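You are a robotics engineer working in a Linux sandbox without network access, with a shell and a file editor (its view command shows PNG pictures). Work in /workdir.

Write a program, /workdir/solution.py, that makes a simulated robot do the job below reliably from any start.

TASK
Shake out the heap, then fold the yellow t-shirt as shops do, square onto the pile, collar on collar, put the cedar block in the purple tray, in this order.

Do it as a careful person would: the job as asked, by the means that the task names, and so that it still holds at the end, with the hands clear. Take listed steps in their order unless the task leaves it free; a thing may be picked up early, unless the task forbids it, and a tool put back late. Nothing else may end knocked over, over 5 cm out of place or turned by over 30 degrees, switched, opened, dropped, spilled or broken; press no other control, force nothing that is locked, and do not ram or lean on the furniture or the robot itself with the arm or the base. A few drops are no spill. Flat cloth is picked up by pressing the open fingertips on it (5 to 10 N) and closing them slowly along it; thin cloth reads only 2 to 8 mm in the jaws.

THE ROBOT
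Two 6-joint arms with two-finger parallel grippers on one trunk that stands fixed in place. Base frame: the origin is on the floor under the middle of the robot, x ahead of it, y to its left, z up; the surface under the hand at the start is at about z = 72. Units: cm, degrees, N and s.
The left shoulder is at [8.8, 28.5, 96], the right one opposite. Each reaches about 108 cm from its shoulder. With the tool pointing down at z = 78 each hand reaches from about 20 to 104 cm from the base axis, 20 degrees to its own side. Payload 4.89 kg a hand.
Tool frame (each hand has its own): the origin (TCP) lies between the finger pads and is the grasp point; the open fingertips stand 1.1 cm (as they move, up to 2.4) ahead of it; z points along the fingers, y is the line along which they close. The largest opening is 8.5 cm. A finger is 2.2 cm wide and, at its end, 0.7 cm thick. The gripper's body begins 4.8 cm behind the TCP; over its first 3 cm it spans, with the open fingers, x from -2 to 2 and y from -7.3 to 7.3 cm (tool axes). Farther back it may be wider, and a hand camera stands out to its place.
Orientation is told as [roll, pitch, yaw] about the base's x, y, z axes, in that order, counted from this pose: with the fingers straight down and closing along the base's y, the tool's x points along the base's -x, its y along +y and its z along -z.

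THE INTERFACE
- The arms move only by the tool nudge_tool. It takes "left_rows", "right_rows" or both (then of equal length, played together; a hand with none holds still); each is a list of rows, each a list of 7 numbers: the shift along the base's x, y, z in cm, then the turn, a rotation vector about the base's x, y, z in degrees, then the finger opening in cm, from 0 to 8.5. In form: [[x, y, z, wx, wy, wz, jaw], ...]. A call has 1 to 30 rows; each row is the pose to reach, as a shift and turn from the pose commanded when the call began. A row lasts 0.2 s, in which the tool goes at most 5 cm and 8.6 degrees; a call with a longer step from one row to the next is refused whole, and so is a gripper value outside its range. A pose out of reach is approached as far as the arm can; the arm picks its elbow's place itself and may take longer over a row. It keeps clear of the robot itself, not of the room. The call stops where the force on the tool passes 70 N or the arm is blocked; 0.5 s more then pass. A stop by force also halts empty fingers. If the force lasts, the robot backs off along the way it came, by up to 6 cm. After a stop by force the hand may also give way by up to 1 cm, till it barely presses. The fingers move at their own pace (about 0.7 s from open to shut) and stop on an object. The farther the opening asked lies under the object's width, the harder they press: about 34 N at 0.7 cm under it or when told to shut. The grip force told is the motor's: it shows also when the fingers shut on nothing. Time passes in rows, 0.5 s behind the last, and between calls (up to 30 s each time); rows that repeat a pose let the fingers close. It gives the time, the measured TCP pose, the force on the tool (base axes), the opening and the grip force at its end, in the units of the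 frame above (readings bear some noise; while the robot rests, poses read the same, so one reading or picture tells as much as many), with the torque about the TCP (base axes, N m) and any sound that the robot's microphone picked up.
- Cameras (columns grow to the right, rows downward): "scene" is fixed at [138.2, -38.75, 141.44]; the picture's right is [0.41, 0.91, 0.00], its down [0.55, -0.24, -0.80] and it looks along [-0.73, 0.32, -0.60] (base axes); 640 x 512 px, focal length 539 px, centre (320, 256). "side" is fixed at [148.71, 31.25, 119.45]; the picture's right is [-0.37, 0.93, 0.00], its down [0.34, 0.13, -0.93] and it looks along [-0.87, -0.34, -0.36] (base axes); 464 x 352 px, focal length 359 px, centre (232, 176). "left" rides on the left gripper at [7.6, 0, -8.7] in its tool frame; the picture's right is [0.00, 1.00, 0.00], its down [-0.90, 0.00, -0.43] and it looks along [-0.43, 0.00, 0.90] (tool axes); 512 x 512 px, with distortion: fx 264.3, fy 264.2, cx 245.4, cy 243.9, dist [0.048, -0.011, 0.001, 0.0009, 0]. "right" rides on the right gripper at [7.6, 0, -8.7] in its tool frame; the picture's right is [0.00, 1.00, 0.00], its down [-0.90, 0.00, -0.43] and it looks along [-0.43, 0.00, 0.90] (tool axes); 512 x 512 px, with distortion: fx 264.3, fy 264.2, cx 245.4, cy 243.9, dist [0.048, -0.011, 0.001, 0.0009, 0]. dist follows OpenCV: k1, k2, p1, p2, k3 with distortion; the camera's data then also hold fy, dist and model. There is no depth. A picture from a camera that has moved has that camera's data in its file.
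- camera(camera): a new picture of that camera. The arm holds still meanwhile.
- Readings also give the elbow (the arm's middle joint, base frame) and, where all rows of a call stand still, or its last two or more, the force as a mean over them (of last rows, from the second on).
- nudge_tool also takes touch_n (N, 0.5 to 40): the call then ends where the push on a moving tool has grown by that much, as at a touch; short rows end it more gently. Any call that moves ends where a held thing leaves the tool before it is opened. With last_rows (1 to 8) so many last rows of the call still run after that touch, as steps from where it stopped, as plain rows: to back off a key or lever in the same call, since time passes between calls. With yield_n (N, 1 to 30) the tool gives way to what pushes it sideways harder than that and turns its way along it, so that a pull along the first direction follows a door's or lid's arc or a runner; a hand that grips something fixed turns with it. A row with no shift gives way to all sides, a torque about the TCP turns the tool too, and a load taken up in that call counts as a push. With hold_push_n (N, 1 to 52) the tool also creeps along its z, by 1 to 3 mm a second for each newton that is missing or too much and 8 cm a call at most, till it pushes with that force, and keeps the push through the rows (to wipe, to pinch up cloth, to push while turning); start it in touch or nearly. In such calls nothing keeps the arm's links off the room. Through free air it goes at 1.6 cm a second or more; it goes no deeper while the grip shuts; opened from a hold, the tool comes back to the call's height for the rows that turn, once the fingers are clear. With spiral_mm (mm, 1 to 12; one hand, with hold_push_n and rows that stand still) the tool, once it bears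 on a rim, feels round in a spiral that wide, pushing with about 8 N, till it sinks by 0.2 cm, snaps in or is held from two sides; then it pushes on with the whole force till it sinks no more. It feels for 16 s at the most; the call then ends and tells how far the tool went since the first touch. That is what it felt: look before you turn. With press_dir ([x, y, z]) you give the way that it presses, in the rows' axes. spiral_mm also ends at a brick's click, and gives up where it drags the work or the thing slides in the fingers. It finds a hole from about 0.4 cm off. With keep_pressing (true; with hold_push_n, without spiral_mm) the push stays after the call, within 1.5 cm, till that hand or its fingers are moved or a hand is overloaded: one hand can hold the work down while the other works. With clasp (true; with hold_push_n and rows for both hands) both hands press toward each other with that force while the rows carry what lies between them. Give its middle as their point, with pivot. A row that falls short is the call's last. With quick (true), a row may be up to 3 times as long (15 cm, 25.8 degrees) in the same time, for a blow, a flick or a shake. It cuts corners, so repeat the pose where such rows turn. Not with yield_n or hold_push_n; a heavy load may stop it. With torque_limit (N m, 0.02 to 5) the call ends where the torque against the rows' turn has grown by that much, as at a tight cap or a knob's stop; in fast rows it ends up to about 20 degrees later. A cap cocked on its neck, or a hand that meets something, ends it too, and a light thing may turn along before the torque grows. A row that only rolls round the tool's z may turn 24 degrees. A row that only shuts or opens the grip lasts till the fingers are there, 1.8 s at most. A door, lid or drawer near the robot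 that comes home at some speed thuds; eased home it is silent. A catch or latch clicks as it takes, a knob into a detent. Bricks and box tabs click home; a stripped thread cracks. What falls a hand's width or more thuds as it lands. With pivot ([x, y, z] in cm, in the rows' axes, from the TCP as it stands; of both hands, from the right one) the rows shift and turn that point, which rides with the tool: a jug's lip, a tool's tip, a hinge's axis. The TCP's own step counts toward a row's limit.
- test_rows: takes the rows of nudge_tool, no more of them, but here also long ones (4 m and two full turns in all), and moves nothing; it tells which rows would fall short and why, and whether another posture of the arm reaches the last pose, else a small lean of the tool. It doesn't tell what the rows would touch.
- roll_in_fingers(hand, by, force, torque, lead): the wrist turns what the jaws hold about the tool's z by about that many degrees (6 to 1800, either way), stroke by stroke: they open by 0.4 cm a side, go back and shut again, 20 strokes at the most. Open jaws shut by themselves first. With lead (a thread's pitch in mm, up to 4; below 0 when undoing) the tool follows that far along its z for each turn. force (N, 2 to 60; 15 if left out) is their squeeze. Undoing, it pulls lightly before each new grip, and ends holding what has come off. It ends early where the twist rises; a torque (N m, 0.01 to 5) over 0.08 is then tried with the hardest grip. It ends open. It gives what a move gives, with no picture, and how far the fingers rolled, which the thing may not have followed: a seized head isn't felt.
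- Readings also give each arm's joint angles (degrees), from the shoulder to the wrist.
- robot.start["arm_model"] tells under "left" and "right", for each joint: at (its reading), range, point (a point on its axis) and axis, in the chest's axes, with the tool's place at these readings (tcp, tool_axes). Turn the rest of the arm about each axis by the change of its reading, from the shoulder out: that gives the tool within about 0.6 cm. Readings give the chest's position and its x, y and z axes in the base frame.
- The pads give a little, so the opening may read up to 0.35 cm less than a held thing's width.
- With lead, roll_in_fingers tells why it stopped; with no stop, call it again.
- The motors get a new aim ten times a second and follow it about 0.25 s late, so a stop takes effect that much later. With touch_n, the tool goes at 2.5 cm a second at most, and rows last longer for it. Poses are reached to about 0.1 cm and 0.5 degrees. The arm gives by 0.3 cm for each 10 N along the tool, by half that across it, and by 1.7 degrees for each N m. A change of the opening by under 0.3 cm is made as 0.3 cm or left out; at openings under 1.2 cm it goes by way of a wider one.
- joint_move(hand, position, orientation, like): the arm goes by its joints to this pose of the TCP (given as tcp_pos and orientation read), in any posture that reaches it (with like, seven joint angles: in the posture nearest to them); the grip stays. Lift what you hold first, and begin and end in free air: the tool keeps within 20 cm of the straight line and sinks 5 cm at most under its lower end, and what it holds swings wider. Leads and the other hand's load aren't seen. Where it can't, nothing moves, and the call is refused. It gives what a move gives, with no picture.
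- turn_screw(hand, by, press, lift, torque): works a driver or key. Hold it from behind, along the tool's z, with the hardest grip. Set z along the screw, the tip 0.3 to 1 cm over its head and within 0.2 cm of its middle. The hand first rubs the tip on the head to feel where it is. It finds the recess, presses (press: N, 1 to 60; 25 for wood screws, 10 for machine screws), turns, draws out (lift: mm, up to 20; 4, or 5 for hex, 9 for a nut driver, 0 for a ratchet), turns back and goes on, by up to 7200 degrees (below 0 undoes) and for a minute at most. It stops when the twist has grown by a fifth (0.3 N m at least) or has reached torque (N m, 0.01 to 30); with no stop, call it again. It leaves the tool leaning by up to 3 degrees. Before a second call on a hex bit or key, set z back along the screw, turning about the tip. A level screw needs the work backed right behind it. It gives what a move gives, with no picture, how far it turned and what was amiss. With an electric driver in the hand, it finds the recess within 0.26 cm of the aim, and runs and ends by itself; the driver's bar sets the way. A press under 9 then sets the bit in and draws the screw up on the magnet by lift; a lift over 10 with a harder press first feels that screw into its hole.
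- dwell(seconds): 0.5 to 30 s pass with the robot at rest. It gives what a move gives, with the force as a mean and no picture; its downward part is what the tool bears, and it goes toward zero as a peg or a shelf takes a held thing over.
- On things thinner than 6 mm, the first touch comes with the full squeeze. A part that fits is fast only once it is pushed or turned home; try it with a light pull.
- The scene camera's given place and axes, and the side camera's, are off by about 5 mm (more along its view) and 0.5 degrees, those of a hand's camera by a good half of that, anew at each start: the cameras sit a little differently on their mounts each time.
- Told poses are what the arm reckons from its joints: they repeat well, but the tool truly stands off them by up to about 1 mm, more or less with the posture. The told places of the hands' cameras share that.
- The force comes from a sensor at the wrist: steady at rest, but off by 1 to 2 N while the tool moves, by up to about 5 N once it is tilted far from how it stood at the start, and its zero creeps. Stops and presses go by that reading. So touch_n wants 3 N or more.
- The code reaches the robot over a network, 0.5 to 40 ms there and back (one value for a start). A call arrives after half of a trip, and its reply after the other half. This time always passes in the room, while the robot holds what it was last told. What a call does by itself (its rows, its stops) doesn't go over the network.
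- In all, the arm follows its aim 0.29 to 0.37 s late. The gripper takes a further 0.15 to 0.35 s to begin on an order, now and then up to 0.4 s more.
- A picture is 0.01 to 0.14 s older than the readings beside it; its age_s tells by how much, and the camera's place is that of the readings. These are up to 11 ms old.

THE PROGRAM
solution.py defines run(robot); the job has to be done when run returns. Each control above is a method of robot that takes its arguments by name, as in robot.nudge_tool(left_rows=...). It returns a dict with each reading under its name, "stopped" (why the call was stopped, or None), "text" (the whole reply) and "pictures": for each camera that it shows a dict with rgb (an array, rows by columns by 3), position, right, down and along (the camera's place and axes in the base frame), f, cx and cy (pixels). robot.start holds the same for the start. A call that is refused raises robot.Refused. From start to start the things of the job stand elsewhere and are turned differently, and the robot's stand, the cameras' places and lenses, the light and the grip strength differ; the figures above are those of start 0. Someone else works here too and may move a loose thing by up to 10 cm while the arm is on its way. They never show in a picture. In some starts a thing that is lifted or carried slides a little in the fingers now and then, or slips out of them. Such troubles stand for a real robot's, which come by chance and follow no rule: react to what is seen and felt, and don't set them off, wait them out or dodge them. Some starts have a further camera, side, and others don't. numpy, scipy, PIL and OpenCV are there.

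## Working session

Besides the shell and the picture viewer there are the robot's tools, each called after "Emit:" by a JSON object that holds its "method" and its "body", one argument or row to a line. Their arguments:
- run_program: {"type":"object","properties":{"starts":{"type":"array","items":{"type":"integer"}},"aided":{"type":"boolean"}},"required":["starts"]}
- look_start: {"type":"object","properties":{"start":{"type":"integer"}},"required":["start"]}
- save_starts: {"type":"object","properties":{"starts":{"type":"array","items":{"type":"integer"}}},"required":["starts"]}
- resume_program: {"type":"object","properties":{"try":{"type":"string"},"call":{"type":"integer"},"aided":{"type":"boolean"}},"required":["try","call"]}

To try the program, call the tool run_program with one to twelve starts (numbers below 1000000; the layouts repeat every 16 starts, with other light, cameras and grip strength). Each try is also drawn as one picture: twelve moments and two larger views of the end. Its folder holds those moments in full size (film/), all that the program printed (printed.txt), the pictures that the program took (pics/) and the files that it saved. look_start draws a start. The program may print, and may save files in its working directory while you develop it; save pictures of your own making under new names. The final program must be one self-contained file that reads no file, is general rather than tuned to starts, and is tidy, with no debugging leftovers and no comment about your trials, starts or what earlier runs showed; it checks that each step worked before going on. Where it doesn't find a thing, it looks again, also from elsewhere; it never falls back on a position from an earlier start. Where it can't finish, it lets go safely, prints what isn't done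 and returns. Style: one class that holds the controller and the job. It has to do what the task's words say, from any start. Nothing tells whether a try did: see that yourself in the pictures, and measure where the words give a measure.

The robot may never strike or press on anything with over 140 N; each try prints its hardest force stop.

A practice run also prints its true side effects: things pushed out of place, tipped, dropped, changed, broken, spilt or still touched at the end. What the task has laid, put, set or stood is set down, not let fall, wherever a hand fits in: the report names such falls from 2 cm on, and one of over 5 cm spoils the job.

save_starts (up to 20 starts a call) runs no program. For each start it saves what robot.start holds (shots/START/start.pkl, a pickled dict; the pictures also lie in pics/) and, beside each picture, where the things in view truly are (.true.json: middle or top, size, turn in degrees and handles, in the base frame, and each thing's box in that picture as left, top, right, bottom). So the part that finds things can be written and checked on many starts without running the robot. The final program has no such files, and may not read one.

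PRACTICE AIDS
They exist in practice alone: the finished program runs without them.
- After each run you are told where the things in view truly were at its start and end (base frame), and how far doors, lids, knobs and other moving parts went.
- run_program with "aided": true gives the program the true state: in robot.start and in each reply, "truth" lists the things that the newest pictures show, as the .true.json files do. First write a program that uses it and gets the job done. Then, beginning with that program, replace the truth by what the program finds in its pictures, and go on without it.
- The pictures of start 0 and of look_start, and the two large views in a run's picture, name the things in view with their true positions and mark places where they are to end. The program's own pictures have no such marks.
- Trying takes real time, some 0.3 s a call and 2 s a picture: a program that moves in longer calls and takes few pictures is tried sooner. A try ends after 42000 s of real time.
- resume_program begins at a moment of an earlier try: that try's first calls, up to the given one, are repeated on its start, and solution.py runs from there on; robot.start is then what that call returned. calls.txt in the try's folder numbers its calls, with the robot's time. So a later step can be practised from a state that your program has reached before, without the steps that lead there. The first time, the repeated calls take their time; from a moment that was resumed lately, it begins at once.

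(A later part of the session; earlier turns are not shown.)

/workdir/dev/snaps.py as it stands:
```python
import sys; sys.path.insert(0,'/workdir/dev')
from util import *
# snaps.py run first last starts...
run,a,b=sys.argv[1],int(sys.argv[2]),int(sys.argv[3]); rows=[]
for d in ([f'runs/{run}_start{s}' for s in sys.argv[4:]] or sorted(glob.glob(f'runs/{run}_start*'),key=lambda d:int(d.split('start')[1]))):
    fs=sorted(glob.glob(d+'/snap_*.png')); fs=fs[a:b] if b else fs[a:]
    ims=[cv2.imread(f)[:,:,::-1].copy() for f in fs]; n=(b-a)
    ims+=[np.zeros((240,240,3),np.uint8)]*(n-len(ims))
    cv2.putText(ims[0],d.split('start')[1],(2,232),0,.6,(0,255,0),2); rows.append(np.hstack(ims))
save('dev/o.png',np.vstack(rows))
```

View /workdir/dev/o.png

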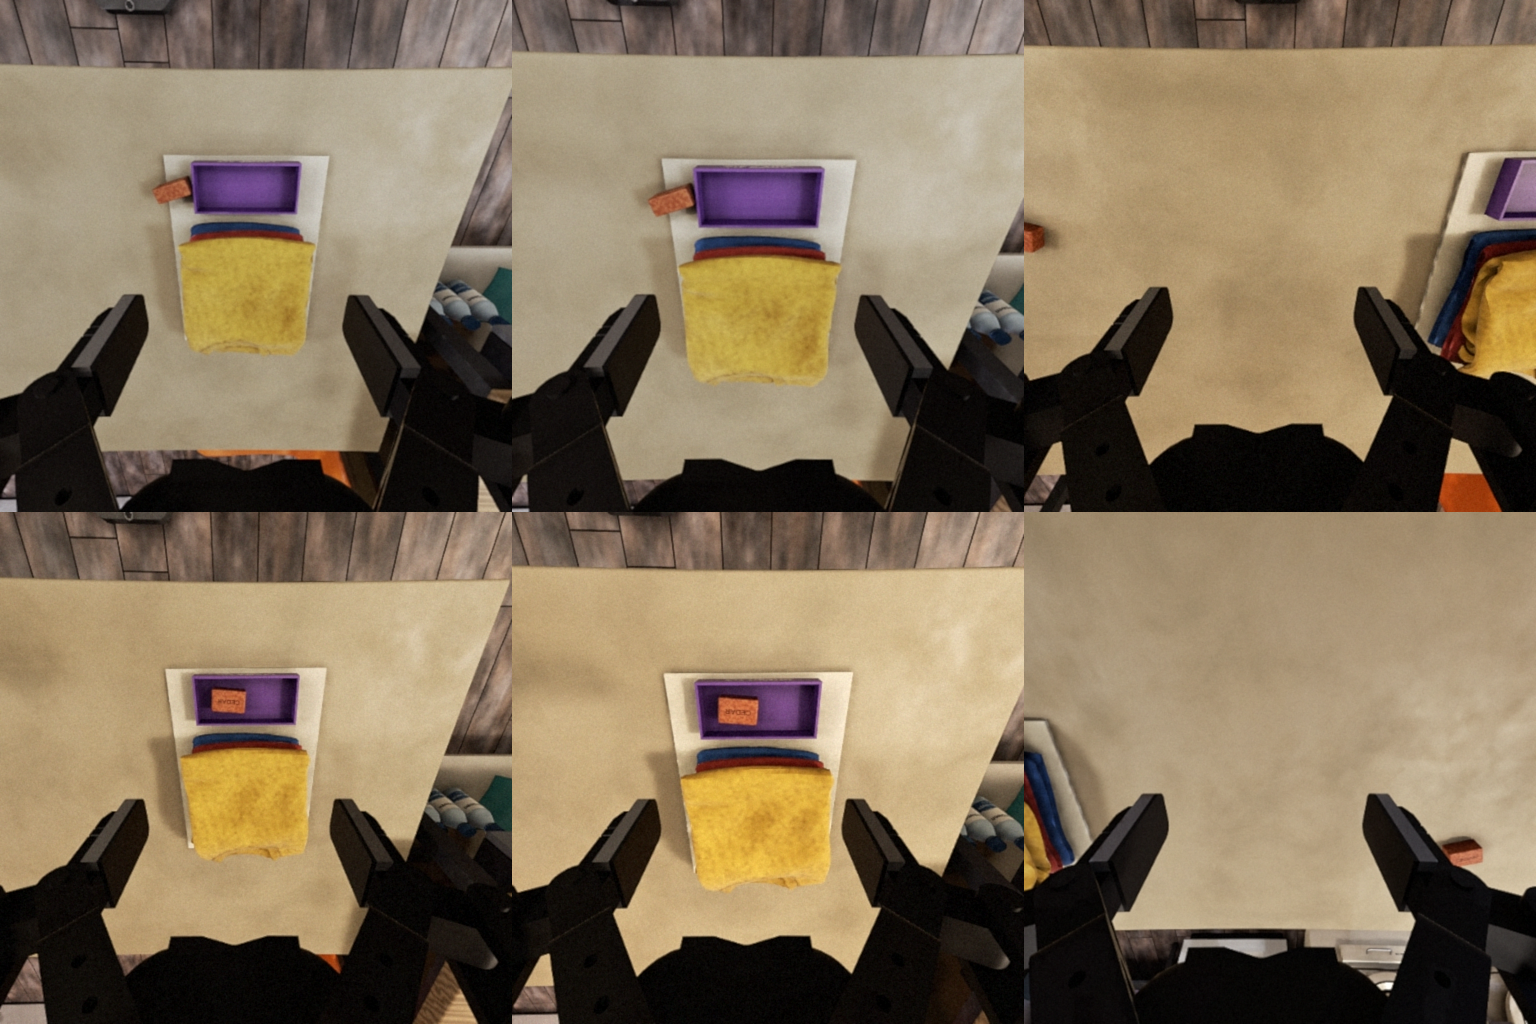

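```bash
cd /workdir && for s in 105 39 44 3205; do echo "== $s"; grep -B7 -A2 -m1 '!' runs/015_start$s/log.txt | cut -c1-250; done; for s in 46 47 1610; do echo "== $s"; grep -B5 -A5 '!' runs/015_start$s/log.txt | grep -v hems | cut -c1-250 | head -24; done; grep -E "flat|place" runs/015_start46/log.txt
```

```text
== 105
[  527  54.0] hems [(np.float32(2.45), array([ 61.8, -20.5, 105.7])), (np.float32(1.08), array([ 76.7,  -1.7, 176.9])), (np.float32(2.19), array([  62.5,   17.7, -106.9]))]
[  527  54.0] flat [77.5, -1.9, 176.3] 11.73 12.55 32.13
[  527  54.0] plans [5.8, 2.5, 6.3, 3.3, 5.8, 2.5, 6.3, 3.3]
[  540  58.4]   down | [ 76.7 12.5 72. -49.3 1.8 1.7] F [-0.1, 0.3, 1.9] T [-9.0, -4.0] w 4.0 j -37 -38 | [ 75.2 -15.8 72.1 46.7 2. -1.9] F [0.4, 0.5, 2.8] T [-11.0, 7.0] w 4.0 j -37 37
[  552  59.5]   down | [ 76.7 12.5 72. -49.3 1.8 1.7] F [0.0, 0.3, 3.8] T [-6.0, 3.0] w 4.0 j -38 -38 | [ 75.2 -15.8 72.1 46.7 2. -1.9] F [-0.4, 0.2, 4.9] T [-9.0, 5.0] w 4.0 j -37 37
[  589  62.0]   pinched | [ 75.3 11.4 72. -49.4 1.8 1.6] F [2.0, 0.3, 6.4] T [-12.0, 10.0] w 0.36 j -36 -37 | [ 74. -14.5 72.1 46.7 1.6 -1.7] F [0.0, -1.0, 5.6] T [-2.0, 4.0] w 0.36 j -36 36
[  655  66.8]   lifted | [ 70.5 17.2 119. -136.4 0.1 0.1] F [0.4, -0.3, -0.1] T [3.0, 7.0] w 0.36 j -127 -126 | [ 45.5 17.2 119. -39.7 0.1 -0.1] F [-0.1, 0.1, -1.0] T [-2.0, -2.0] w 0.36 j 85 -85
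[  680  68.7]     ! stopped in row 7 (left hand): the arm was blocked (arm near the other arm); the commanded pose is now the measured one
[  680  68.7]   taut | [ 72.9 17.1 119. -136.4 0.2 0.2] F [-1.3, -0.2, -0.1] T [1.0, 10.0] w 0.36 j -127 -127 | [ 43.1 17.2 119. -39.7 0. 0. ] F [1.2, 0.4, -0.4] T [-6.0, -11.0] w 0.36 j 87 -87
[  793  77.5]   laid | [ 72.6 -13.4 73.2 -136.4 -0. -0.1] F [-0.7, 0.1, 0.2] T [0.0, 7.0] w 0.36 j -106 -105 | [ 43.4 -13.4 73.2 -39.8 -0.1 -0.2] F [1.1, 0.0, 0.1] T [2.0, 1.0] w 0.36 j 61 -61
== 39
[  518  57.0] hems [(np.float32(2.28), array([ 62.4, -21.2, 100.1])), (np.float32(0.72), array([ 78.2,  -3.2, 174.6])), (np.float32(2.28), array([  63.9,   17.3, -107.9]))]
[  518  57.0] flat [78.8, -3.5, 174.2] 12.15 13.12 33.12
[  519  57.0] plans [4.1, 2.9, 5.6, 3.2, 4.1, 2.9, 5.6, 3.2]
[  543  62.4]   down | [ 78.9 11.5 72. -52.5 2. 1.7] F [0.1, 0.6, 1.7] T [-5.0, 3.0] w 4.08 j -40 -40 | [ 76.1 -17.9 72.1 40. 1.6 -1.9] F [0.0, 0.0, 3.5] T [-3.0, 7.0] w 4.0 j -32 32
[  554  63.4]   down | [ 78.9 11.6 71.9 -52.5 1.9 1.7] F [-0.2, 1.0, 4.0] T [-10.0, 4.0] w 4.08 j -40 -40 | [ 76.1 -17.9 72.1 40. 1.6 -1.9] F [-0.3, -0.5, 5.6] T [4.0, 12.0] w 4.0 j -32 32
[  589  65.8]   pinched | [ 77.5 10.5 72. -52.6 2. 1.5] F [0.9, 1.0, 5.0] T [-9.0, 3.0] w 0.28 j -39 -39 | [ 75.2 -16.5 72.1 40.1 1.5 -1.8] F [1.0, -1.3, 6.6] T [6.0, 2.0] w 0.28 j -31 31
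[  651  70.6]   lifted | [ 71.1 17.2 119. -136.9 0.1 0.1] F [0.0, -0.3, -0.1] T [4.0, 2.0] w 0.28 j -127 -127 | [ 44.9 17.2 119. -44.8 -0. 0.1] F [-0.3, 0.3, -0.2] T [-4.0, -6.0] w 0.28 j 91 -90
[  671  72.3]     ! stopped in row 6 (left hand): the arm was blocked (arm near the other arm); the commanded pose is now the measured one
[  671  72.3]   taut | [ 73.1 17.2 118.8 -137.3 0.3 0.1] F [-1.9, 0.1, -0.3] T [-2.0, 6.0] w 0.28 j -128 -128 | [ 42.9 17.2 118.9 -44.8 -0. 0.1] F [1.8, 1.0, -0.2] T [-16.0, -7.0] w 0.28 j 92 -92
[  780  81.0]   laid | [ 72.8 -13.4 73.3 -137.3 -0.1 -0.1] F [-0.6, 0.8, -0.1] T [-9.0, 12.0] w 0.28 j -106 -106 | [ 43.2 -13.4 73.3 -44.6 -0.4 0.1] F [0.8, 0.6, 0.7] T [-7.0, -8.0] w 0.28 j 66 -66
== 44
[  519  57.9] snap 3 [62.2, -1.0] 1013
[  519  57.9] hems [(np.float32(1.98), array([ 62.4, -20.5, 100.8])), (np.float32(0.87), array([ 77. ,  -2.7, 176.1])), (np.float32(2.5), array([  63.4,   17.7, -109.8]))]
[  519  57.9] flat [77.9, -2.8, 175.2] 12.29 13.42 31.33
[  519  57.9] plans [5.8, 1.7, 6.3, 3.3, 5.8, 1.7, 6.3, 3.3]
[  532  62.5]   down | [ 77.3 11.8 72.2 -47.6 2. 1.8] F [-1.2, 0.0, 4.4] T [4.0, -1.0] w 4.06 j -35 -35 | [ 75.4 -17.2 72.1 42.3 1.5 -2. ] F [0.3, -0.7, 3.0] T [10.0, 7.0] w 4.06 j -34 34
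[  571  65.0]   pinched | [ 76. 10.6 72.2 -47.7 1.9 1.9] F [1.2, 0.1, 5.2] T [3.0, 2.0] w 0.35 j -34 -34 | [ 74.3 -15.8 72.1 42.5 1.3 -2. ] F [0.2, -1.3, 6.7] T [-4.0, 1.0] w 0.35 j -33 33
[  635  69.5]   lifted | [ 70.8 17.2 119. -133.5 0.1 0.1] F [-0.1, -0.4, -0.8] T [8.0, 1.0] w 0.35 j -124 -124 | [ 45.2 17.2 119. -43.5 -0.1 0.2] F [0.1, 0.1, -0.7] T [3.0, 0.0] w 0.35 j 89 -89
[  658  71.3]     ! stopped in row 7 (left hand): the arm was blocked (arm near the other arm); the commanded pose is now the measured one
[  658  71.3]   taut | [ 73. 17.2 118.9 -133.4 0.3 0.1] F [-2.8, -0.6, -0.8] T [9.0, 3.0] w 0.35 j -124 -124 | [ 43.1 17.2 119. -43.5 -0.2 0.2] F [2.3, 0.2, 0.0] T [-2.0, -9.0] w 0.35 j 90 -90
[  775  80.2]   laid | [ 72.6 -13.4 73.3 -133.4 -0.1 -0.3] F [-1.0, -0.6, -0.2] T [13.0, 11.0] w 0.35 j -102 -103 | [ 43.3 -13.4 73.2 -43.8 -0.2 -0.1] F [1.3, 0.7, 0.6] T [-7.0, -2.0] w 0.35 j 65 -65
== 3205
[  531  53.9] hems [(np.float32(0.88), array([ 75.3,   1.7, 175.5])), (np.float32(2.2), array([  61.3,   21.6, -108.2]))]
[  531  53.9] flat [75.9, 1.6, 175.3] 12.48 13.6 32.18
[  531  53.9] plans [5.3, -2.1, 6.3, 3.3, 5.3, -2.1, 6.3, 3.3]
[  544  58.3]   down | [ 75.7 16.1 72.1 -52.6 2. 1.5] F [0.3, 0.4, 1.8] T [-7.0, 2.0] w 4.0 j -43 -43 | [ 73.4 -12.5 72.1 43.1 1.8 -2. ] F [0.5, 1.0, 2.4] T [-13.0, 4.0] w 4.0 j -31 31
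[  557  59.3]   down | [ 75.7 16.1 72. -52.6 2. 1.7] F [0.3, 1.0, 4.4] T [-14.0, 12.0] w 4.0 j -43 -43 | [ 73.5 -12.5 72.1 43.1 1.8 -1.9] F [0.2, 0.4, 4.6] T [-7.0, 8.0] w 4.0 j -31 31
[  596  61.8]   pinched | [ 74.3 15.1 72.1 -52.6 1.8 1.5] F [1.8, 0.2, 5.2] T [-7.0, 8.0] w 0.32 j -42 -43 | [ 72.4 -11.2 72.1 43.1 1.6 -1.7] F [0.3, -0.2, 6.7] T [-16.0, 15.0] w 0.32 j -30 30
[  657  66.2]   lifted | [ 70.7 17.2 119. -138.4 -0.2 0.1] F [0.2, 0.4, -0.4] T [-6.0, 5.0] w 0.32 j -129 -128 | [ 45.3 17.2 119. -42.4 0.1 -0.2] F [1.5, 0.5, -0.4] T [-7.0, 20.0] w 0.29 j 88 -88
[  682  68.1]     ! left hand out of reach, approached as far as the arm can: row 6 (row 6: the arm would meet the other arm; short by 0.3 cm and 0.0 degrees)
[  682  68.1]   taut | [ 72.9 17.2 119. -138.3 -0.1 0.1] F [-2.6, 0.4, -0.5] T [-6.0, 11.0] w 0.32 j -129 -129 | [ 43.1 17.3 119. -42.3 -0.1 -0.2] F [3.0, 0.4, -0.3] T [-7.0, -4.0] w 0.29 j 89 -89
[  792  76.9]   laid | [ 72.6 -13.5 73.3 -138.3 0.1 -0.1] F [-2.1, 0.5, 0.4] T [-6.0, 2.0] w 0.32 j -107 -107 | [ 43.4 -13.4 73.2 -42.6 -0.1 0.1] F [2.6, 0.7, -0.2] T [-8.0, 6.0] w 0.29 j 64 -63
== 46
[ 1567 180.3] flat [93.4, -4.3, -177.6] 1.47 1.58 43.41
[ 1567 180.3] front [5.699999809265137, 8.0]
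[ 1567 180.3] take 2.04 13.36
[ 1567 180.3] take 35.45 17.04
[ 1567 180.3] plans [-1.2, -0.0]
[ 1569 183.4]     ! left hand out of reach, approached as far as the arm can: row 10 (row 10: the arm would meet the other arm; short by 1.9 cm and 0.0 degrees) / right hand out of reach, approached as far as the arm can: row 10 (row 10: the arm woul
[ 1570 184.2]     ! right hand out of reach, approached as far as the arm can: row 1 (row 1: the arm would meet the other arm; short by 3.7 cm and 0.0 degrees)
[ 1582 186.7]   down | [ 58.7 -24.9 72.2 2.3 0. -2.9] F [0.1, -0.2, 3.7] T [9.0, -3.0] w 4.05 j 46 46 | [ 91.9 -19.7 72.1 2.6 0.1 -1.7] F [-1.0, -0.2, 3.1] T [5.0, -11.0] w 4.05 j 3 -3
[ 1616 189.2]   pinched | [ 58.8 -23.1 72.2 2.2 -0. -2.4] F [-0.9, -1.4, 6.2] T [5.0, -3.0] w 0.32 j 45 45 | [ 92.1 -18. 72.1 2.6 -0. -1.6] F [-1.2, -2.2, 6.6] T [15.0, -4.0] w 0.2 j 4 -4
[ 1631 190.2]     ! left hand out of reach, approached as far as the arm can: row 2 (row 2: the arm would meet the other arm; short by 1.7 cm and 3.0 degrees)
[ 1670 192.8]   folded | [58. -7.4 73.2 2.3 -0.8 34.8] F [0.9, -0.2, 2.4] T [29.0, 12.0] w 0.32 j 28 28 | [ 91.5 -8.6 73.2 2.1 -11.4 24.9] F [-0.3, -1.0, -0.5] T [13.0, -6.0] w 0.2 j 18 -18
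[ 1690 197.7] snap 8 [72.0, -1.8] 1122
[ 1690 197.7] side [93.3, -5.0, -178.2] [9.0, 9.2, 9.4, 9.3, 9.5, 9.5, 9.7, 9.6, 9.8, 9.8, 9.8, 9.7, 9.7, 9.6, 9.6, 9.5, 9.5, 9.2, 9.1, 9.3, 9.3, 9.0, 8.9, 8.9, 8.8]
[ 1690 197.7] take 2.19 13.8
[ 1690 197.7] take 34.81 17.84
--
[ 2125 280.5] snap 14 [77.8, 34.9] 418
[ 2125 280.5] found [61.1, 34.9] 90.0 15.25 7.25
[ 2128 283.6] snap 15 [77.8, 34.9] 418
[ 2128 283.6] found [62.2, 0.0] 90.0 5.0 3.5
[ 2133 289.5]   gripped | [62.3 -0.1 72.5 0.2 0.3 0.1] F [-0.2, -0.1, 0.0] T [0.0, -2.0] w 4.8 j 26 26 | [ 41.9 -42. 102. -0.1 -0. -0.2] F [-0.2, 0.2, -0.2] T [-2.0, -3.0] w 4.2 j -22 22
[ 2137 292.6]     ! stopped in row 13 (left hand): the held thing left the tool; the commanded pose is now the measured one
[ 2137 292.6] SETBACK an arm was held up: stopped in row 13 (left hand): the held thing left the tool; the commanded pose is now the measured one
[ 2154 312.2] snap 16 [77.8, 34.9] 418
== 47
[ 1072 120.2] flat [92.9, -5.7, 179.6] 1.06 2.08 43.11
[ 1072 120.2] front [5.400000095367432, 5.599999904632568]
[ 1072 120.2] take 2.01 12.56
[ 1072 120.2] take 35.24 16.52
[ 1072 120.2] plans [-0.8, 1.5]
[ 1075 124.1]     ! right hand out of reach, approached as far as the arm can: row 10 (row 10: the arm would meet the other arm; short by 1.2 cm and 0.0 degrees)
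[ 1089 126.8]   down | [ 57.6 -24. 72.1 -0.6 0.1 -3. ] F [-1.1, -0.3, 5.1] T [13.0, -12.0] w 4.0 j 43 43 | [ 90.9 -20.3 72. -0.6 -0. -1.8] F [-0.6, 0.0, 2.5] T [0.0, -1.0] w 4.0 j 6 -5
[ 1122 129.3]   pinched | [ 57.8 -22.3 72.2 -0.4 -0.1 -2.5] F [-1.0, -1.7, 7.0] T [9.0, -8.0] w 0.33 j 42 42 | [ 91.1 -18.5 72.1 -0.5 -0.3 -1.7] F [-1.2, -0.9, 4.7] T [-2.0, -2.0] w 0.35 j 7 -7
[ 1171 133.2]   folded | [57.7 -7.3 73.1 -0.5 0.4 34.6] F [0.2, 0.4, 2.2] T [15.0, 3.0] w 0.29 j 24 24 | [ 90.9 -10.4 73.2 -0.7 -9.1 26. ] F [-0.1, 0.1, 0.4] T [1.0, 0.0] w 0.35 j 21 -20
[ 1194 138.2] snap 6 [72.0, -2.6] 1077
[ 1194 138.2] side [93.1, -6.5, 179.7] [8.3, 8.5, 8.8, 8.8, 9.1, 9.1, 9.3, 9.3, 9.3, 9.3, 9.4, 9.4, 9.4, 9.4, 9.4, 9.4, 9.2, 9.2, 8.9, 8.9, 8.9, 8.7, 8.7, 8.7, 8.7]
--
[ 1861 247.3] snap 16 [79.9, 36.0] 413
[ 1861 247.3] found [61.1, 34.9] 90.0 14.75 7.25
[ 1864 249.9] snap 17 [79.9, 36.0] 413
[ 1864 249.9] found [62.1, -0.4] 90.0 4.75 3.75
[ 1868 255.3]   gripped | [62.1 -0.4 72.3 -0.4 0.2 -0. ] F [-0.7, -0.2, 1.5] T [2.0, -13.0] w 4.8 j 26 26 | [ 42. -42. 102. -0. 0.1 -0.3] F [-0.4, 0.7, -0.8] T [-12.0, -6.0] w 3.87 j -22 22
[ 1871 258.8]     ! stopped in row 13 (left hand): the held thing left the tool; the commanded pose is now the measured one
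[ 1871 258.8] SETBACK an arm was held up: stopped in row 13 (left hand): the held thing left the tool; the commanded pose is now the measured one
[ 1875 264.3] snap 18 [79.9, 36.0] 413
[ 1875 264.3] found [61.1, 34.9] 90.0 14.75 7.25
[ 1878 266.6] snap 19 [79.9, 36.0] 413
[ 1878 266.6] found [61.2, 32.2] 90.0 5.0 3.5
== 1610
[ 1151 121.7] flat [91.6, -4.3, -178.1] 1.43 1.16 43.27
[ 1151 121.7] front [5.599999904632568, 3.9000000953674316]
[ 1151 121.7] take 1.94 13.12
[ 1151 121.7] take 34.28 17.36
[ 1151 121.7] plans [-0.5, 1.7]
[ 1154 124.8]     ! right hand out of reach, approached as far as the arm can: row 10 (row 10: the arm would meet the other arm; short by 0.5 cm and 0.0 degrees)
[ 1168 127.3]   down | [ 58. -24.7 72.2 1.8 0.1 -2.6] F [-0.2, 0.7, 2.6] T [-2.0, -2.0] w 4.07 j 45 45 | [ 90.2 -19.5 72.1 1.7 0.1 -2. ] F [0.2, 0.1, 2.7] T [0.0, 2.0] w 3.96 j 4 -4
[ 1179 128.4]   down | [ 58. -24.8 72.1 1.8 0.1 -2.7] F [-0.7, 0.3, 3.6] T [10.0, -7.0] w 4.07 j 45 45 | [ 90.2 -19.5 72.1 1.8 0.1 -2.1] F [-0.5, -0.3, 4.2] T [5.0, -4.0] w 4.0 j 4 -4
[ 1211 130.8]   pinched | [ 58.1 -23.1 72.2 1.8 -0.4 -2.5] F [-0.3, -1.5, 6.3] T [2.0, -5.0] w 0.24 j 45 45 | [ 90.2 -17.8 72.1 1.8 -0.1 -1.8] F [-0.4, -2.0, 6.0] T [9.0, 2.0] w 0.32 j 5 -5
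[ 1250 133.9]   folded | [57.4 -6.3 73.3 2. -1. 34.9] F [-0.2, 0.9, 2.3] T [12.0, -4.0] w 0.24 j 26 26 | [89.7 -8.4 73.3 1.7 -9.2 26.6] F [0.9, -0.4, 0.2] T [3.0, 11.0] w 0.32 j 20 -20
[ 1270 138.8] snap 6 [70.7, -1.8] 1107
[   11   6.3] place [70.8, -4.2] wanted [1.0, 0.0]
[  565  59.8] place [70.8, -4.2] wanted [1.0, 0.0]
[  570  62.3] flat [55.5, -3.4, -0.5] 10.36 11.21 32.86
[  855  89.6] place [70.8, -4.2] wanted [1.0, 0.0]
[  859  92.7] flat [68.9, 17.3, -92.9] 1.38 1.18 43.32
[ 1091 118.8] place [70.8, -4.2] wanted [1.0, 0.0]
[ 1095 121.9] flat [67.1, 17.3, -89.4] 1.51 0.52 43.19
[ 1328 148.8] place [70.8, -4.2] wanted [1.0, 0.0]
[ 1332 152.0] flat [67.9, 17.7, -91.9] 1.62 0.75 43.53
[ 1563 177.5] place [70.8, -4.2] wanted [1.0, 0.0]
[ 1567 180.3] flat [93.4, -4.3, -177.6] 1.47 1.58 43.41
```

```bash
cd /workdir && python dev/snaps.py 015 1 9 105 39 46 47
```

```text
(no output)
```

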